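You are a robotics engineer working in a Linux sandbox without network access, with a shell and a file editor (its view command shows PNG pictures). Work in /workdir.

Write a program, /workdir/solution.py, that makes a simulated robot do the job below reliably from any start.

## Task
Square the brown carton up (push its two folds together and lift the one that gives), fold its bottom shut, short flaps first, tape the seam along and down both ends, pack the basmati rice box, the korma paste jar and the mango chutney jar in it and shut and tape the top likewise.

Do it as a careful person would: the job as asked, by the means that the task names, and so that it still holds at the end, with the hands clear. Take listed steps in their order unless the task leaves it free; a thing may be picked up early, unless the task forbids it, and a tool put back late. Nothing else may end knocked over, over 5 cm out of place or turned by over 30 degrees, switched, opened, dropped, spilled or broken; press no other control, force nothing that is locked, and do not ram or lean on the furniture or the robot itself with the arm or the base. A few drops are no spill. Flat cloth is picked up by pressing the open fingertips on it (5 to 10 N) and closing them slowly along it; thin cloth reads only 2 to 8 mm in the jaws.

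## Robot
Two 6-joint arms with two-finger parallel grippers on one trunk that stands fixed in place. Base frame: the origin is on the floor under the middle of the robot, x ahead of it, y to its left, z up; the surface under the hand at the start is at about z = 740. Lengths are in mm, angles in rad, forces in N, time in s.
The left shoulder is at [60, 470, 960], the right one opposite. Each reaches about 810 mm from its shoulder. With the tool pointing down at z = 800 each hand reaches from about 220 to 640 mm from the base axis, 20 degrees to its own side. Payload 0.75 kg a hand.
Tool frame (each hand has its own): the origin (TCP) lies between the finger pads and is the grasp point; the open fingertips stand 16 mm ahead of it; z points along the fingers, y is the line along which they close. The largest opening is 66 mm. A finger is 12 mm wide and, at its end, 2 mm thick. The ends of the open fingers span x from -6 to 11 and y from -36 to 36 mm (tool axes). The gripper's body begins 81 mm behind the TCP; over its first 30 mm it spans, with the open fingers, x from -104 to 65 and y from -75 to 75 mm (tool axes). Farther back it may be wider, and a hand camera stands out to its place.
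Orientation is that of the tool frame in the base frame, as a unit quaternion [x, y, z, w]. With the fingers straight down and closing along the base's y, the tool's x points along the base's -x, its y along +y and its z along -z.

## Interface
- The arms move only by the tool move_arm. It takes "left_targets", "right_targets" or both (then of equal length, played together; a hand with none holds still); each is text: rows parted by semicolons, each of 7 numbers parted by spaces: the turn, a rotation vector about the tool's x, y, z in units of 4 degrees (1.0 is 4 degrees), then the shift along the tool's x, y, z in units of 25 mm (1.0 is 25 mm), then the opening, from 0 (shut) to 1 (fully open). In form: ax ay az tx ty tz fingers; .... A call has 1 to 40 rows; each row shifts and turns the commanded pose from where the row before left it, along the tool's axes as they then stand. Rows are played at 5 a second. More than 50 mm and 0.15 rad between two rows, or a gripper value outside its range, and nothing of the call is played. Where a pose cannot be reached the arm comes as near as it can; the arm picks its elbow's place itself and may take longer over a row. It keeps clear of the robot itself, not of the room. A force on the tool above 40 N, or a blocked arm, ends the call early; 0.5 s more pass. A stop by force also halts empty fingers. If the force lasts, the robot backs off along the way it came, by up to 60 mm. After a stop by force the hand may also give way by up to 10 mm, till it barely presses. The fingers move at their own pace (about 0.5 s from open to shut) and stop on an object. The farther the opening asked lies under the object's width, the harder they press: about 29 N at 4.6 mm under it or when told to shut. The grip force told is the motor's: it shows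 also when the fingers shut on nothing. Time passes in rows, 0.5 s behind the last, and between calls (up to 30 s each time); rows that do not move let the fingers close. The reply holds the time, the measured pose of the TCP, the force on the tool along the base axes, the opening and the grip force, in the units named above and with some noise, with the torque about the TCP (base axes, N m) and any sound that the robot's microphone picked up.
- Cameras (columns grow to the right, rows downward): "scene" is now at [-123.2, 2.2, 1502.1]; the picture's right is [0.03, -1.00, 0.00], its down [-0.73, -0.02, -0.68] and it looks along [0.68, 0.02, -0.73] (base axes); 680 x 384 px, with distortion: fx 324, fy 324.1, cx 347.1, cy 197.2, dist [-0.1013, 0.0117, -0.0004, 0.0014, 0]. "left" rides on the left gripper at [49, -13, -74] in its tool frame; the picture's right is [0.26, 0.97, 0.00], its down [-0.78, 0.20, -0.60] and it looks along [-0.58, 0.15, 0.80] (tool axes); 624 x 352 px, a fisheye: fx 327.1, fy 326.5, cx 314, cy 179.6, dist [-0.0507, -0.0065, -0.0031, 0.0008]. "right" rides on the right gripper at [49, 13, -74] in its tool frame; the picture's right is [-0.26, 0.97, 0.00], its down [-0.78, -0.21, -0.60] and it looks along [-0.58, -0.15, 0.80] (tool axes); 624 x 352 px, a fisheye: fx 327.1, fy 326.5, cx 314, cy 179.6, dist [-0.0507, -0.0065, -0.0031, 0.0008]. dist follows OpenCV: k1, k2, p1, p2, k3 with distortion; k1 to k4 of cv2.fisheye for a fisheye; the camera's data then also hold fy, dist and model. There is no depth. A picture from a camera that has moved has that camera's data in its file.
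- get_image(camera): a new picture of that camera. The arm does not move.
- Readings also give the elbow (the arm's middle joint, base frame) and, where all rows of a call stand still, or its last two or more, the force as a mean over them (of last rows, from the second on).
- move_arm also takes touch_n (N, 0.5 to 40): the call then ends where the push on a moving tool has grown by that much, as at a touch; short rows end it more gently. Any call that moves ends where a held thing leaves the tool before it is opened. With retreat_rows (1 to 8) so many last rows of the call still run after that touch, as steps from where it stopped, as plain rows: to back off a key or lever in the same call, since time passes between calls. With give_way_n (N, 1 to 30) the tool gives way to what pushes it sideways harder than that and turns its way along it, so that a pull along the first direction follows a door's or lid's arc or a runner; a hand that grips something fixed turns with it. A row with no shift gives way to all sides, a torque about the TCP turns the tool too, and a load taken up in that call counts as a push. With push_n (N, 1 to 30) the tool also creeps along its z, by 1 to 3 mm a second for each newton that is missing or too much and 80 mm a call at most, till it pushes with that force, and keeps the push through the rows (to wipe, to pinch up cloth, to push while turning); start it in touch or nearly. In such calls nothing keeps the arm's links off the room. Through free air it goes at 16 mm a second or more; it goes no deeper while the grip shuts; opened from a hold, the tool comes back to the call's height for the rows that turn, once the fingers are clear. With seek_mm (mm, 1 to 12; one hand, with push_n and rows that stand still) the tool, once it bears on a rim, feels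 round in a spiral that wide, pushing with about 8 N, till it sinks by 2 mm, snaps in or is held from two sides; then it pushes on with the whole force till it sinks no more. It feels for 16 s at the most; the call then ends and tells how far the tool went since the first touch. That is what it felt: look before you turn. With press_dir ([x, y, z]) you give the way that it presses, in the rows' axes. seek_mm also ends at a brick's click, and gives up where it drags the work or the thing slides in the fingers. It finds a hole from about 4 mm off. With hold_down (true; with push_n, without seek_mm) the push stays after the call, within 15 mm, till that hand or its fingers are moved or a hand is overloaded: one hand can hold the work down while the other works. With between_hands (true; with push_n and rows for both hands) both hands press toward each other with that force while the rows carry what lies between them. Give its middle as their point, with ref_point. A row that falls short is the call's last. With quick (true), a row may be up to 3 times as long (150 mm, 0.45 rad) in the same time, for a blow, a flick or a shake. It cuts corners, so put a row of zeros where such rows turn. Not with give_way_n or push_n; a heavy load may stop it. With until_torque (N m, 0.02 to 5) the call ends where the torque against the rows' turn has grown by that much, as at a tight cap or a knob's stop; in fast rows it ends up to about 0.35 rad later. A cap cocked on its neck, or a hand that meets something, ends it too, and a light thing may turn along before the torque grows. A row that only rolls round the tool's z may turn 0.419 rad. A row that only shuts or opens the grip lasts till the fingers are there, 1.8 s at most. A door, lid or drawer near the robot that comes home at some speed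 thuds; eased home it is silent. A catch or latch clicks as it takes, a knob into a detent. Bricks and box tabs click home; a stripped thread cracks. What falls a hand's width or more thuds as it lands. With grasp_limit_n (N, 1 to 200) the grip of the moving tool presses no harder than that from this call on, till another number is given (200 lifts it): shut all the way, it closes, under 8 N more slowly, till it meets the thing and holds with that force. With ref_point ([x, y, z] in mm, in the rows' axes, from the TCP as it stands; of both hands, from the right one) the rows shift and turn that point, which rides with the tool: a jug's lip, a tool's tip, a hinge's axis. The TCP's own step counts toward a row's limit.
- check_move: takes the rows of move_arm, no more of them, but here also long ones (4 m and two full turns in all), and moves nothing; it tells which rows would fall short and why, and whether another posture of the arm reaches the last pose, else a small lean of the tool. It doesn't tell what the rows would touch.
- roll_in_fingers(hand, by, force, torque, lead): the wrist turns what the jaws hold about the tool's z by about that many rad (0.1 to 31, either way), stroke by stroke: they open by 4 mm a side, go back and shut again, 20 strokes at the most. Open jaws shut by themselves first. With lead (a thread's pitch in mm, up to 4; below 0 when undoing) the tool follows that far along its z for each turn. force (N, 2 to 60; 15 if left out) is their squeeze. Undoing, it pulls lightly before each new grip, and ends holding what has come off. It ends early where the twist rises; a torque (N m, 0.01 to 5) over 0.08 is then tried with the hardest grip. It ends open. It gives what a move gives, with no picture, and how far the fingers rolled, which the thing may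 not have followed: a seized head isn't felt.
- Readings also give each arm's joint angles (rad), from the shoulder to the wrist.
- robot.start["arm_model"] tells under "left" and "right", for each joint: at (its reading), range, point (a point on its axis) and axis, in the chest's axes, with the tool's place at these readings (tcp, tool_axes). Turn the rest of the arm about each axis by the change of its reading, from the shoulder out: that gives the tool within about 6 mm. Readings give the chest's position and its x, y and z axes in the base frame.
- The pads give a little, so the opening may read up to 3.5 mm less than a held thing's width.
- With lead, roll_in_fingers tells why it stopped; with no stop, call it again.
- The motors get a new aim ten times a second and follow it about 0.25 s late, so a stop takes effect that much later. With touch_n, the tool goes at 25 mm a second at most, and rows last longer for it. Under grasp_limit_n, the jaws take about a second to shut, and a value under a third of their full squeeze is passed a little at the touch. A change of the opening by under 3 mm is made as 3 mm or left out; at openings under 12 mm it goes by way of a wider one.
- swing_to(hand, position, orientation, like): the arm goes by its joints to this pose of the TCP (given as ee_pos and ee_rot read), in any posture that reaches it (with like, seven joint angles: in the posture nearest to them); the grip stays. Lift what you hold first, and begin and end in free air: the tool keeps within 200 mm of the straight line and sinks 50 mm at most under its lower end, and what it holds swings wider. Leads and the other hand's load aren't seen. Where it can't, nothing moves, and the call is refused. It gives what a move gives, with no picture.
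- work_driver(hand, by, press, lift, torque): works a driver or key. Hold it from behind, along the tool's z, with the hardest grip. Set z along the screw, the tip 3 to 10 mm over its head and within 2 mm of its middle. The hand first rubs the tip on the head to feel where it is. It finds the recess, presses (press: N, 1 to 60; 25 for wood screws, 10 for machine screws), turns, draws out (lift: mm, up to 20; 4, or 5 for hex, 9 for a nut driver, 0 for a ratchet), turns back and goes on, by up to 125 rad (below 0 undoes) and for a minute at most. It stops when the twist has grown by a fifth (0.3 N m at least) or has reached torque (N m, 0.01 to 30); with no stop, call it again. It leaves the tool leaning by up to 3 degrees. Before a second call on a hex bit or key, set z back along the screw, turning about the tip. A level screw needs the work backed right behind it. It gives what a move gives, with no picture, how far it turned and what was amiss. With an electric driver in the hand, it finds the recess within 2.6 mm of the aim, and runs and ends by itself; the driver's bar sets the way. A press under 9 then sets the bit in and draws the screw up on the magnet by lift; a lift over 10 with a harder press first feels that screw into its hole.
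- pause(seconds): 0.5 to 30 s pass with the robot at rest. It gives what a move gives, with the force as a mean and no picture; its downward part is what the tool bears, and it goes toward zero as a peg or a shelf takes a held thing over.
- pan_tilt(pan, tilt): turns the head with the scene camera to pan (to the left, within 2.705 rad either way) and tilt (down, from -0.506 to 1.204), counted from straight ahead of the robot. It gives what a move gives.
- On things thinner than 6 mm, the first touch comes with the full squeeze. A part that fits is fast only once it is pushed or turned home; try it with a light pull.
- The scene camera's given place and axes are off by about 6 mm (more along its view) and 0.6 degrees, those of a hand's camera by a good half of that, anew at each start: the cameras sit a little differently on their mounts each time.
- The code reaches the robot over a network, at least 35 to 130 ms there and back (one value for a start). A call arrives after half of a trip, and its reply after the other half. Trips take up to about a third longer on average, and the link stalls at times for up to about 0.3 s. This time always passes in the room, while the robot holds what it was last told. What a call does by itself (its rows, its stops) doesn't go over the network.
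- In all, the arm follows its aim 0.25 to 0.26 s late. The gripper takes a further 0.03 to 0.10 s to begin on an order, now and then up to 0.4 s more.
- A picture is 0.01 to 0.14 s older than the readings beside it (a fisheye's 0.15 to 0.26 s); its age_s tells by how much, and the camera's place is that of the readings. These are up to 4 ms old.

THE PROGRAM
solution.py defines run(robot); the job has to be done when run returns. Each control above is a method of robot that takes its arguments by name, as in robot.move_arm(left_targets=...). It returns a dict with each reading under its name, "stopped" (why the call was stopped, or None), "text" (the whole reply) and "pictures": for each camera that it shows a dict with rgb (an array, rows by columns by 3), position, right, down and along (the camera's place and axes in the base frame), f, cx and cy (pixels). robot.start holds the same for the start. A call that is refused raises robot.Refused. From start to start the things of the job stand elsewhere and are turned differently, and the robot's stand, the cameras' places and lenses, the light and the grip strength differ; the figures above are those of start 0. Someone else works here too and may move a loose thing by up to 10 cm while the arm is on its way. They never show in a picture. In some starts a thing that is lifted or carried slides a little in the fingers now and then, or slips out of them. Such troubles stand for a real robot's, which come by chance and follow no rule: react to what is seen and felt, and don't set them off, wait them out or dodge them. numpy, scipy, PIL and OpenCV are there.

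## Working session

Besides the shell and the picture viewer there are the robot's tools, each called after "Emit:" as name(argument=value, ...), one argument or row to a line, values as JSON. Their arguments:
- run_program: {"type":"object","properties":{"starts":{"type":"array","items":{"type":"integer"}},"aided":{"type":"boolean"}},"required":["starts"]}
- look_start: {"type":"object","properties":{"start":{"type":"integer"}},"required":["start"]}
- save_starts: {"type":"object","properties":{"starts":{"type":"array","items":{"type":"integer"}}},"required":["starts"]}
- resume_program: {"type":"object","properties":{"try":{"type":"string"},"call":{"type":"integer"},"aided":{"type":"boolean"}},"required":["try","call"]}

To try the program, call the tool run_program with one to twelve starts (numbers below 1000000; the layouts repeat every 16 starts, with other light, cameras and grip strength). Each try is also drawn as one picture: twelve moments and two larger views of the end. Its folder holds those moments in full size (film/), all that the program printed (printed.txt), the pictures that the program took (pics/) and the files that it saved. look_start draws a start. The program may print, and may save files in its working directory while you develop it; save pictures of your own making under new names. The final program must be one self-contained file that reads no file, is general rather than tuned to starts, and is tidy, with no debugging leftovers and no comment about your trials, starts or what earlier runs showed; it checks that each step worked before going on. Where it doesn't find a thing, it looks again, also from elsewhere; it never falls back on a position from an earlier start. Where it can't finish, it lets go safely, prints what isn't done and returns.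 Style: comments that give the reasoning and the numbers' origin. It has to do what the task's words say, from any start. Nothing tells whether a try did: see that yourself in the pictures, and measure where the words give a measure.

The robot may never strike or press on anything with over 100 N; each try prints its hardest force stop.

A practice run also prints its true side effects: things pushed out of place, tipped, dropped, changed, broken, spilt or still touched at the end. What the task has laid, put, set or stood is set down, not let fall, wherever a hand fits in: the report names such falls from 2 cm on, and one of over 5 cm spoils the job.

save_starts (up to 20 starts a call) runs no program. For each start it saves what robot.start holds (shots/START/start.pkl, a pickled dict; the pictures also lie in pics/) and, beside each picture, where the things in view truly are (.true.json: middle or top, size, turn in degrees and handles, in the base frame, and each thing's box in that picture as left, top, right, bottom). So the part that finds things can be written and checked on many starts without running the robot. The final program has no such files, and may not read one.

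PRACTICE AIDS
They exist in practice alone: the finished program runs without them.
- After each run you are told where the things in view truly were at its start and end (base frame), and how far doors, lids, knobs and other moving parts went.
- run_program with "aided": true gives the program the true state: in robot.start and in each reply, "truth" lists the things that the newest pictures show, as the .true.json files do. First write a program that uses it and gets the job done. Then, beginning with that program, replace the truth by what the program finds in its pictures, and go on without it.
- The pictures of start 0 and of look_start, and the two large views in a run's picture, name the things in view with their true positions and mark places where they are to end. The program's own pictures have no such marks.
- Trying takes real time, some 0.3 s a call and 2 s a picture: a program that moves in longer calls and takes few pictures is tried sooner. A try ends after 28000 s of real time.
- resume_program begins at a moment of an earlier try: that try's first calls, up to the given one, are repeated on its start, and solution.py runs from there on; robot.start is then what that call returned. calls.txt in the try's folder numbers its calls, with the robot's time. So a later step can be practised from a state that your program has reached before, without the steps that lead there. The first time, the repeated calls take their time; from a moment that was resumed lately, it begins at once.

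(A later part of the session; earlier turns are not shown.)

```bash
cd /workdir && ./tl 115_start35 | grep -v 'est \[-4'
```

```text
== 7 tape @119 t=224 real 5
 [154] gun_under_hand 0.3s: [477.4 -478.7] 7 err [23.4 -7.7] -3
 [165] r [548 -251 1071] e[1 -4 -16] F[-14 -2 -8] w21.9 | est [-176 -47 6] true [-180 -55 -5]
 [167] r [569 -218 1034] e[-2 -4 -17] F[-14 -3 -6] w21.9 | est [-169 -10 -26] true [-172 -20 -38]
 [169] roller 0.2s: [182.4 34.3 1.3] guess [176. 42. 12.] at [-173.3 -21. 884.6] true [-172.5 -20.5 881.2]
 [170] r [576 -196 1059] e[0 -3 -17] F[-17 -4 -7] w21.9 | est [-166 4 -10] true [-165 5 -12]
 [172] roller 0.2s: [180. 38.2 1.8] guess [182.4 34.3 1.3] at [-163.6 4.2 913.1] true [-164.9 5.5 906.9]
 [173] r [575 -198 1053] e[1 -2 -18] F[7 2 1] w21.9 | est [-165 0 -11] true [-167 4 -18]
 [175] roller 0.2s: [180.5 38.8 0.7] guess [180. 38.2 1.8] at [-164. -0.8 907.4] true [-166.9 4. 901. ]
 [176] r [566 -193 997] e[1 -4 -29] F[16 4 -4] w21.9 | est [-152 -3 -66] true [-152 -2 -72]
 [178] roller 0.1s: [186.9 37.3 1.2] guess [180.5 38.8 0.7] at [-150.3 -3.1 846.6] true [-152.5 -1.9 847.1]
 [179] r [568 -191 1015] e[1 -4 -28] F[-2 0 -9] w21.9 | est [-151 1 -55] true [-153 3 -54]
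 [181] r [540 -172 1014] e[3 -4 -29] F[17 4 -3] w21.9 | est [-118 0 -56] true [-121 3 -57]
 [183] r [533 -173 1015] e[-5 -4 -28] F[18 2 -4] w21.9 | est [-115 -2 -57] true [-120 2 -58]
 [185] roller 0.1s: [191.3 26.8 4.5] guess [186.9 37.3 1.2] at [-123. 1. 853.3] true [-120.1 0.5 860.6]
 [186] r [516 -163 1048] e[-10 6 -3] F[10 0 -9] w23.1 | est [-107 1 -36] true [-121 0 -38] RIP
 [188] r [505 -162 1076] e[-4 -2 -1] F[9 -3 -11] w23.3 | est [-103 -3 -11] true [-118 -3 -12] RIP
 [190] r [481 -130 1110] e[-18 25 7] F[-3 -1 -10] w21.9 | est [-54 7 31] true [-51 7 38] RIP
 [192] r [446 -105 1130] e[-15 26 5] F[13 8 -1] w21.9 | est [-55 8 29] true [-48 11 42]
 [194] r [446 -106 1109] e[-15 25 -10] F[12 8 0] w21.9 | est [-56 7 7] true [-50 11 19]
 [196] roller 0.2s: [185.3 32.7 6.5] guess [191.3 26.8 4.5] at [-51.5 8.9 933. ] true [-49.9 11. 937.9]
 [197] r [478 -138 1103] e[-8 2 2] F[-7 -3 0] w22.2 | est [-91 8 10] true [-83 8 17] RIP
 [199] r [444 -122 1096] e[8 -3 1] F[10 6 6] w23.1 | est [-56 1 3] true [-37 -3 16] RIP
 [201] r [383 -83 1095] e[-1 1 6] F[10 7 3] w23.1 | est [15 0 1] true [34 0 17] RIP
| est [17 0 1] true [37 -1 17]
| est [17 0 1] true [37 -1 17]
| est [18 -1 0] true [36 -1 16]
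 [210] r [292 -29 1101] e[-1 -3 7] F[1 -2 2] w22.6 | est [11 0 -2] true [37 -6 13]
 [212] roller 0.2s: [167.8 32.8 18. ] guess [185.3 32.7 6.5] at [18.1 11.5 933. ] true [37.4 -6.2 932.5]
 [213] r [276 -24 1099] e[4 -1 6] F[1 -1 3] w21.9 | est [32 6 12] true [43 -9 14]
 [215] r [210 16 1024] e[6 -6 -21] F[0 -5 4] w23.0 | est [19 5 -10] true [22 -13 8]
 [217] roller 0.2s: [139.5 21.8 7.8] guess [167.8 32.8 18. ] at [37.6 -4.7 933. ] true [22.4 -12.6 927.2]
 [218] r [202 29 1018] e[7 -2 2] F[2 -9 3] w23.5 | est [49 1 10] true [31 -8 9] RIP
 [220] r [149 64 1006] e[-1 1 -4] F[4 -11 4] w25.5 | est [112 3 -1] true [87 -10 10]
 [222] r [138 73 1000] e[2 0 10] F[4 -11 7] w25.9 | est [125 4 -5] true [99 -10 10]
 [224] r [138 69 987] e[2 -4 8] F[-5 11 9] w27.4 | est [119 4 -13] true [92 -5 8]
 >>[226] stopped in row 7 (right hand): the arm was blocked; the commanded pose is now the measured one
 [226] r [144 65 975] e[-1 1 13] F[0 0 0] w27.4 | est [107 6 -17] true [82 2 8]
!! END [227] GiveUp('patience') :: count:1929
```

```bash
cd /workdir && wc -l src/*.py && cat bld && cat src/a_head.py
```

```text
  105 src/a_head.py
  263 src/b_arms.py
   38 src/c_model.py
  115 src/d1_camera.py
  229 src/d2_things.py
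  133 src/d3_carton.py
  105 src/d4_eyes.py
  810 src/e_job.py
 1798 total
#!/usr/bin/env python3
# bld [stop=step] [patience=N] [last=N] [loud=step:level,...] [from=run@call] [x=extra.py] [final]
import sys,glob,os,py_compile
a=dict(x.split('=',1) if '=' in x else (x,1) for x in sys.argv[1:])
src=''.join(open(f).read() for f in sorted(glob.glob('/workdir/src/*.py')))
if 'final' not in a:
    res=None
    if 'from' in a:
        r,c=a['from'].split('@'); res=(os.path.basename(sorted(glob.glob(f'/workdir/runs/{r}*'))[0]),int(c))
    loud={k:int(v) for k,v in (x.split(':') for x in a.get('loud','').split(',') if x)}
    src+=f"\nRESUME={res!r}; STOP={a.get('stop')!r}; PATIENCE={int(a.get('patience',3))}; LAST={int(a.get('last',99))}; LOUD={loud!r}\n"+open('/workdir/dev/over.py').read()
    if 'x' in a: src+=open(a['x']).read()
open('/workdir/solution.py','w').write(src); py_compile.compile('/workdir/solution.py',doraise=True)
"""Squares the brown carton, shuts and tapes its bottom, packs it, and shuts and tapes its top.

Lengths are in mm and angles in degrees, in the robot's base frame.
"""
from collections import Counter, namedtuple
from contextlib import suppress

import cv2
import numpy as np
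from scipy import ndimage, optimize
from scipy.spatial.transform import Rotation

X, Y, Z = np.eye(3)
HANDS = ("left", "right")
SIDE = {"left": 1, "right": -1}
TABLE = 740.0


class Setback(Exception):
    """A step did not go as planned; the job lets go, looks again and goes on from what it sees."""


class Slip(Setback):
    """Something that the jaws held has left them."""


class GiveUp(Exception):
    """The job cannot be carried on."""


# ------------------------------------------------------------------------------------------------
# Geometry
# ------------------------------------------------------------------------------------------------

def vec(*numbers):
    return np.array(numbers, float)


def norm(v):
    return float(np.linalg.norm(v))


def unit(v):
    return np.asarray(v, float) / np.linalg.norm(v)


def level(v):
    return vec(v[0], v[1], 0)


def sin(degrees):
    return np.sin(np.radians(degrees))


def cos(degrees):
    return np.cos(np.radians(degrees))


def heading(degrees):
    return vec(cos(degrees), sin(degrees), 0)


def bearing(v):
    return float(np.degrees(np.arctan2(v[1], v[0])))


def wrap(degrees, period=360):
    return (degrees + period / 2) % period - period / 2


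def turn(axis, degrees):
    return Rotation.from_rotvec(unit(axis) * np.radians(degrees)).as_matrix()


def angle_between(first, second):
    return float(np.degrees(Rotation.from_matrix(first.T @ second).magnitude()))


def tool_axes(fingers, jaws):
    """The tool's axes with its fingers along one direction, closing as nearly as may be along another."""
    z = unit(fingers)
    y = unit(jaws - z * (jaws @ z))
    return np.column_stack([np.cross(y, z), y, z])


class Frame:
    """A place on the table. w points along the bearing psi and u a quarter turn to the left of it.

    For the carton, u runs along its long walls toward the left hand's end, w away from the robot.
    """

    def __init__(self, centre, psi):
        self.c, self.psi = level(centre), float(psi)
        self.w, self.u = heading(psi), heading(psi + 90)

    def at(self, u, w, z):
        return self.c + u * self.u + w * self.w + z * Z

    def local(self, point):
        d = point - self.c
        return vec(d @ self.u, d @ self.w, d[2])

    def near(self, other, mm, degrees):
        return norm(self.c - other.c) <= mm and abs(wrap(self.psi - other.psi)) <= degrees
```

```bash
cd /workdir && cat src/b_arms.py
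```

```text
# ------------------------------------------------------------------------------------------------
# The arms
# ------------------------------------------------------------------------------------------------

# Sizes from robot.start["arm_model"]. The upper arm is cranked by 60 mm over its 300 mm.
SHOULDER = {h: vec(60, 470 * SIDE[h], 960) for h in HANDS}
UPPER_ARM, FOREARM, WRIST_TO_TCP = 305.9, 300.0, 199.7
CRANK = np.degrees(np.arctan2(60, 300))
JOINT_LOW = vec(-172, -102, 4, -172, -103, -173)
JOINT_HIGH = vec(172, 69.5, 176, 172, 124, 173)
# From shoulder to wrist. A straighter arm magnifies its joints' friction till the robot stops it for force.
STRETCH, FULL_STRETCH = 575, 597
TIP = 16             # the fingertips stand this far ahead of the TCP
OPENING = 66
DOWN = tool_axes(-Z, Y)


class Pose(namedtuple("Pose", "p axes grip", defaults=[None])):
    """The TCP's place, the tool's axes and the opening (0 to 1; None leaves it as it is)."""

    def shifted(self, step):
        return self._replace(p=self.p + step)

    def gripping(self, grip):
        return self._replace(grip=grip)


# Straight ahead of each shoulder the arms hide nothing of the work from the head's camera.
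HOME = {h: Pose(vec(300, 470 * SIDE[h], 1060), DOWN) for h in HANDS}


def stretch(hand, pose):
    return norm(pose.p - WRIST_TO_TCP * pose.axes[:, 2] - SHOULDER[hand])


def joints_for(hand, pose):
    """Waist, shoulder, elbow, roll, pitch and twist for a pose, with the elbow up; None if too far."""
    d = pose.p - WRIST_TO_TCP * pose.axes[:, 2] - SHOULDER[hand]
    length = norm(d)
    if length > FULL_STRETCH:
        return None
    ahead = unit(level(d))
    side = np.cross(Z, ahead)
    rise = np.arctan2(d[2], d @ ahead) + np.arccos(
        (UPPER_ARM ** 2 + length ** 2 - FOREARM ** 2) / (2 * UPPER_ARM * length))
    fore = unit(d - UPPER_ARM * (ahead * np.cos(rise) + Z * np.sin(rise)))
    shoulder = 90 - np.degrees(rise) - CRANK
    elbow = 90 - np.degrees(np.arctan2(fore[2], fore @ ahead)) - shoulder
    _, y, z = pose.axes.T
    up = np.cross(fore, side)
    roll = np.arctan2(z @ side, -(z @ up))
    hinge = side * np.cos(roll) + up * np.sin(roll)
    pitch = np.arccos(np.clip(fore @ z, -1, 1))
    twist = np.arctan2(np.cross(hinge, y) @ z, hinge @ y)
    return vec(bearing(ahead), shoulder, elbow, *np.degrees([roll, pitch, twist]))


def pose_for(hand, joints):
    waist, shoulder, elbow, roll, pitch, twist = joints
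    ahead, side = heading(waist), heading(waist + 90)
    upper = ahead * sin(shoulder + CRANK) + Z * cos(shoulder + CRANK)
    fore = ahead * sin(shoulder + elbow) + Z * cos(shoulder + elbow)
    up = np.cross(fore, side)
    z = fore * cos(pitch) + (side * sin(roll) - up * cos(roll)) * sin(pitch)
    hinge = side * cos(roll) + up * sin(roll)
    y = hinge * cos(twist) + np.cross(z, hinge) * sin(twist)
    return Pose(SHOULDER[hand] + UPPER_ARM * upper + FOREARM * fore + WRIST_TO_TCP * z, tool_axes(z, y))


def within_reach(hand, pose, axis=None, limit=STRETCH):
    """The pose, leaned about its TCP (about the given axis, else toward the shoulder) till the arm reaches it."""
    if axis is None:
        axis = np.cross(pose.axes[:, 2], SHOULDER[hand] - pose.p)
    for degrees in range(60):
        leaned = min((pose._replace(axes=turn(axis, sign * degrees) @ pose.axes) for sign in (1, -1)),
                     key=lambda option: stretch(hand, option))
        if stretch(hand, leaned) <= limit and joints_for(hand, leaned)[1] <= 66:
            return leaned
    raise Setback(f"the {hand} hand cannot reach {pose.p.round()}")


def either_way(hand, pose, twist):
    """The jaws grip alike after half a turn: the way round that leaves the last joint nearer to twist."""
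    def miss(option):
        return abs(joints_for(hand, within_reach(hand, option))[5] - twist)
    return min((pose, pose._replace(axes=pose.axes @ turn(Z, 180))), key=miss)


def fingers_at(hand, tip, outward, lean, camera, grip=0):
    """Fingertips at a point, the wrist leaned outward, the hand's camera turned from there by so many degrees."""
    x = turn(Z, camera) @ outward
    axes = turn(np.cross(Z, outward), lean) @ tool_axes(-Z, np.cross(-Z, x))
    return within_reach(hand, Pose(tip - TIP * axes[:, 2], axes, grip))


def overreach(hand, point, force):
    """How far beyond a point the soft arm must aim to push on it with a force (N).

    The waist gives about 0.75 degrees per N m and shoulder and elbow a third of that; along the
    arm only the wrist gives.
    """
    out = level(point - SHOULDER[hand])
    lever = out @ out / 1000
    ahead = unit(out)
    side = np.cross(Z, ahead)
    return (side * (force @ side) * (0.013 * lever + 0.3) + ahead * (force @ ahead) * 0.3
            + Z * force[2] * (0.0045 * lever + 0.2))


class Arms:
    """Moves the arms by absolute poses. The robot takes steps from its last aim, so that is kept here."""

    def __init__(self, robot):
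        self.robot, self.reply = robot, robot.start
        self.aim = {h: self.measured(h).gripping(min(1, self.width(h) / OPENING)) for h in HANDS}

    def call(self, control, **arguments):
        try:
            reply = getattr(self.robot, control)(**arguments)
        except self.robot.Refused as refusal:
            raise Setback(f"{control} was refused: {refusal}") from None
        if "left_ee_pos" in reply:
            self.reply = reply
        return reply

    def measured(self, hand):
        return Pose(vec(*self.reply[hand + "_ee_pos"]), Rotation.from_quat(self.reply[hand + "_ee_rot"]).as_matrix())

    def width(self, hand):
        return self.reply[hand + "_width"]

    def holds(self, hand):
        return self.aim[hand].grip == 0 and self.width(hand) > 1.5

    def force(self, hand):
        return vec(*self.reply[hand + "_contact_force"])

    def play(self, paths, **options):
        """Plays a pose a row for each hand. A call that ends early is a setback."""
        for hand, path in paths.items():
            joints = [joints_for(hand, pose) for pose in path]
            if any(q is None or (q < JOINT_LOW).any() or (q > JOINT_HIGH).any() for q in joints):
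                raise Setback(f"the {hand} arm cannot follow its way to {path[-1].p.round()}")
        for first in range(0, max(map(len, paths.values())), 40):
            rows = {}
            for hand, path in paths.items():
                lines = []
                for pose in path[first:first + 40]:
                    last = self.aim[hand]
                    pose = pose.gripping(last.grip if pose.grip is None else pose.grip)
                    spin = np.degrees(Rotation.from_matrix(last.axes.T @ pose.axes).as_rotvec()) / 4
                    shift = last.axes.T @ (pose.p - last.p) / 25
                    lines.append(" ".join(f"{n:.4f}" for n in (*spin, *shift, pose.grip)))
                    self.aim[hand] = pose
                rows[hand + "_targets"] = ";".join(lines)
            reply = self.call("move_arm", **rows, **options)
            if reply["stopped"] or "out of reach" in reply["text"] or "clear of" in reply["text"]:
                for hand in paths:
                    self.aim[hand] = self.measured(hand).gripping(self.aim[hand].grip)
                why = reply["stopped"] or "an arm fell short of its way"
                raise Slip(why) if "left the tool" in why else Setback(why)

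    def glide(self, ways, step=30, spin=6, rest=0, **options):
        """Straight lines through each hand's pose or poses, the hands abreast, at most step mm and spin degrees a row."""
        ways = {h: [way] if isinstance(way, Pose) else way for h, way in ways.items()}
        paths = {h: [self.aim[h]] for h in ways}
        for goals in zip(*ways.values()):
            legs = [(paths[h][-1], goal) for h, goal in zip(ways, goals)]
            count = int(np.ceil(max(max(norm(b.p - a.p) / step, angle_between(a.axes, b.axes) / spin, 1)
                                    for a, b in legs)))
            for hand, (a, b) in zip(ways, legs):
                swing = Rotation.from_matrix(a.axes.T @ b.axes).as_rotvec()
                paths[hand] += [Pose(a.p + (b.p - a.p) * t, a.axes @ Rotation.from_rotvec(swing * t).as_matrix(), b.grip)
                                for t in np.arange(1, count + 1) / count]
        self.play({h: path[1:] + path[-1:] * rest for h, path in paths.items()}, **options)

    def shift(self, steps, **options):
        self.glide({h: self.aim[h].shifted(step) for h, step in steps.items()}, **options)

    def raised(self, hand, height):
        """The hand's aim, straight up to at least this height, leaned if the arm needs that."""
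        return within_reach(hand, self.aim[hand].shifted(Z * max(0, height - self.aim[hand].p[2])))

    def grip(self, openings):
        """Four still rows let the fingers get there."""
        self.glide({h: self.aim[h].gripping(opening) for h, opening in openings.items()}, rest=3)

    def let_go(self, openings):
        """Takes the sideways strain out of the arms first, or they would spring off and take a light thing along."""
        self.glide({h: [self.aim[h].shifted(level(self.measured(h).p - self.aim[h].p)).gripping(grip)
                        for grip in (self.aim[h].grip, opening)] for h, opening in openings.items()}, rest=3)

    def swing(self, goals, step=42, spin=8):
        """Through free air by the joints, which takes a long turn of the tool the way round that the wrist allows."""
        ends = {h: (joints_for(h, self.aim[h]), joints_for(h, goal)) for h, goal in goals.items()}
        if any(q is None for pair in ends.values() for q in pair):
            raise Setback("a pose is out of reach")
        count = 1
        while True:
            paths = {h: [pose_for(h, a + (b - a) * t).gripping(goals[h].grip) for t in np.linspace(0, 1, count + 1)]
                     for h, (a, b) in ends.items()}
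            if all(norm(b.p - a.p) < step and angle_between(a.axes, b.axes) < spin
                   for path in paths.values() for a, b in zip(path, path[1:])):
                return self.play({h: path[1:] for h, path in paths.items()})
            count += 1 + count // 6

    def put_at(self, hand, pose):
        """The robot's own joint move. Its aim is absolute, so it also mends ours after stops and pushes."""
        waist, shoulder, elbow, roll, pitch, twist = np.radians(joints_for(hand, pose))
        sign = -SIDE[hand]
        self.call("swing_to", hand=hand, position=pose.p.tolist(),
                  orientation=Rotation.from_matrix(pose.axes).as_quat().tolist(),
                  like=[float(q) for q in (sign * waist, shoulder, 0, elbow, sign * roll, pitch, sign * twist)])
        self.aim[hand] = pose.gripping(self.aim[hand].grip)

    def settle(self, points, weights=(1, 1, 0), within=5):
        """Weight and friction leave the tool off its aim: move the aim by the miss. Friction swallows less than 5 mm."""
        for _ in range(2):
            misses = {h: (point - self.measured(h).p) * weights for h, point in points.items()}
            misses = {h: miss for h, miss in misses.items() if norm(miss) > within}
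            if not misses:
                return
            self.shift(misses, step=8, rest=1)

    def set_down(self, heights):
        """Lowers hands, expected to meet the table at those readings, till they stop following their aim."""
        self.shift({h: Z * min(0, z + 9 - self.measured(h).p[2]) for h, z in heights.items()}, step=8, rest=1)
        sinking = list(heights)
        free = {h: self.force(h)[2] for h in heights}
        for _ in range(11):
            before = {h: self.measured(h).p[2] for h in sinking}
            self.shift({h: -4 * Z for h in sinking}, rest=1)
            borne = {h: self.force(h)[2] - max(free[h], 4) for h in sinking}
            # Well above the table, a hand that stands still is more likely held by its joints' friction.
            sinking = [h for h in sinking if (borne[h] < 14 if before[h] > heights[h] + 13
                                              else borne[h] < 5 and before[h] - self.measured(h).p[2] > 1.5)]
            if not sinking:
                return
        raise Setback(f"the {sinking[0]} hand does not come down where the table should be")

    @staticmethod
    def aside(hand, pose, height):
        """A pose over the work and nearer to the hand's shoulder, where the tool can turn clear of the other hand."""
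        p = pose.p + 110 * unit(level(SHOULDER[hand] - pose.p))
        return within_reach(hand, pose._replace(p=vec(p[0], p[1], max(p[2], height))))

    def come(self, goals, height):
        """From home to poses over the work, whose highest part the fingertips clear at the given height."""
        self.swing({h: self.aside(h, goal, height) for h, goal in goals.items()})
        self.glide({h: [within_reach(h, goal.shifted(Z * max(0, height - goal.p[2]))), goal]
                    for h, goal in goals.items()}, step=25, rest=1)

    def leave(self, hands, height):
        """Straight up to the given height, aside and home."""
        ways = {}
        for hand in hands:
            over = self.raised(hand, height)
            ways[hand] = [over, self.aside(hand, over, height)]
        self.glide(ways, step=20)
        for hand in hands:
            self.put_at(hand, HOME[hand])
```

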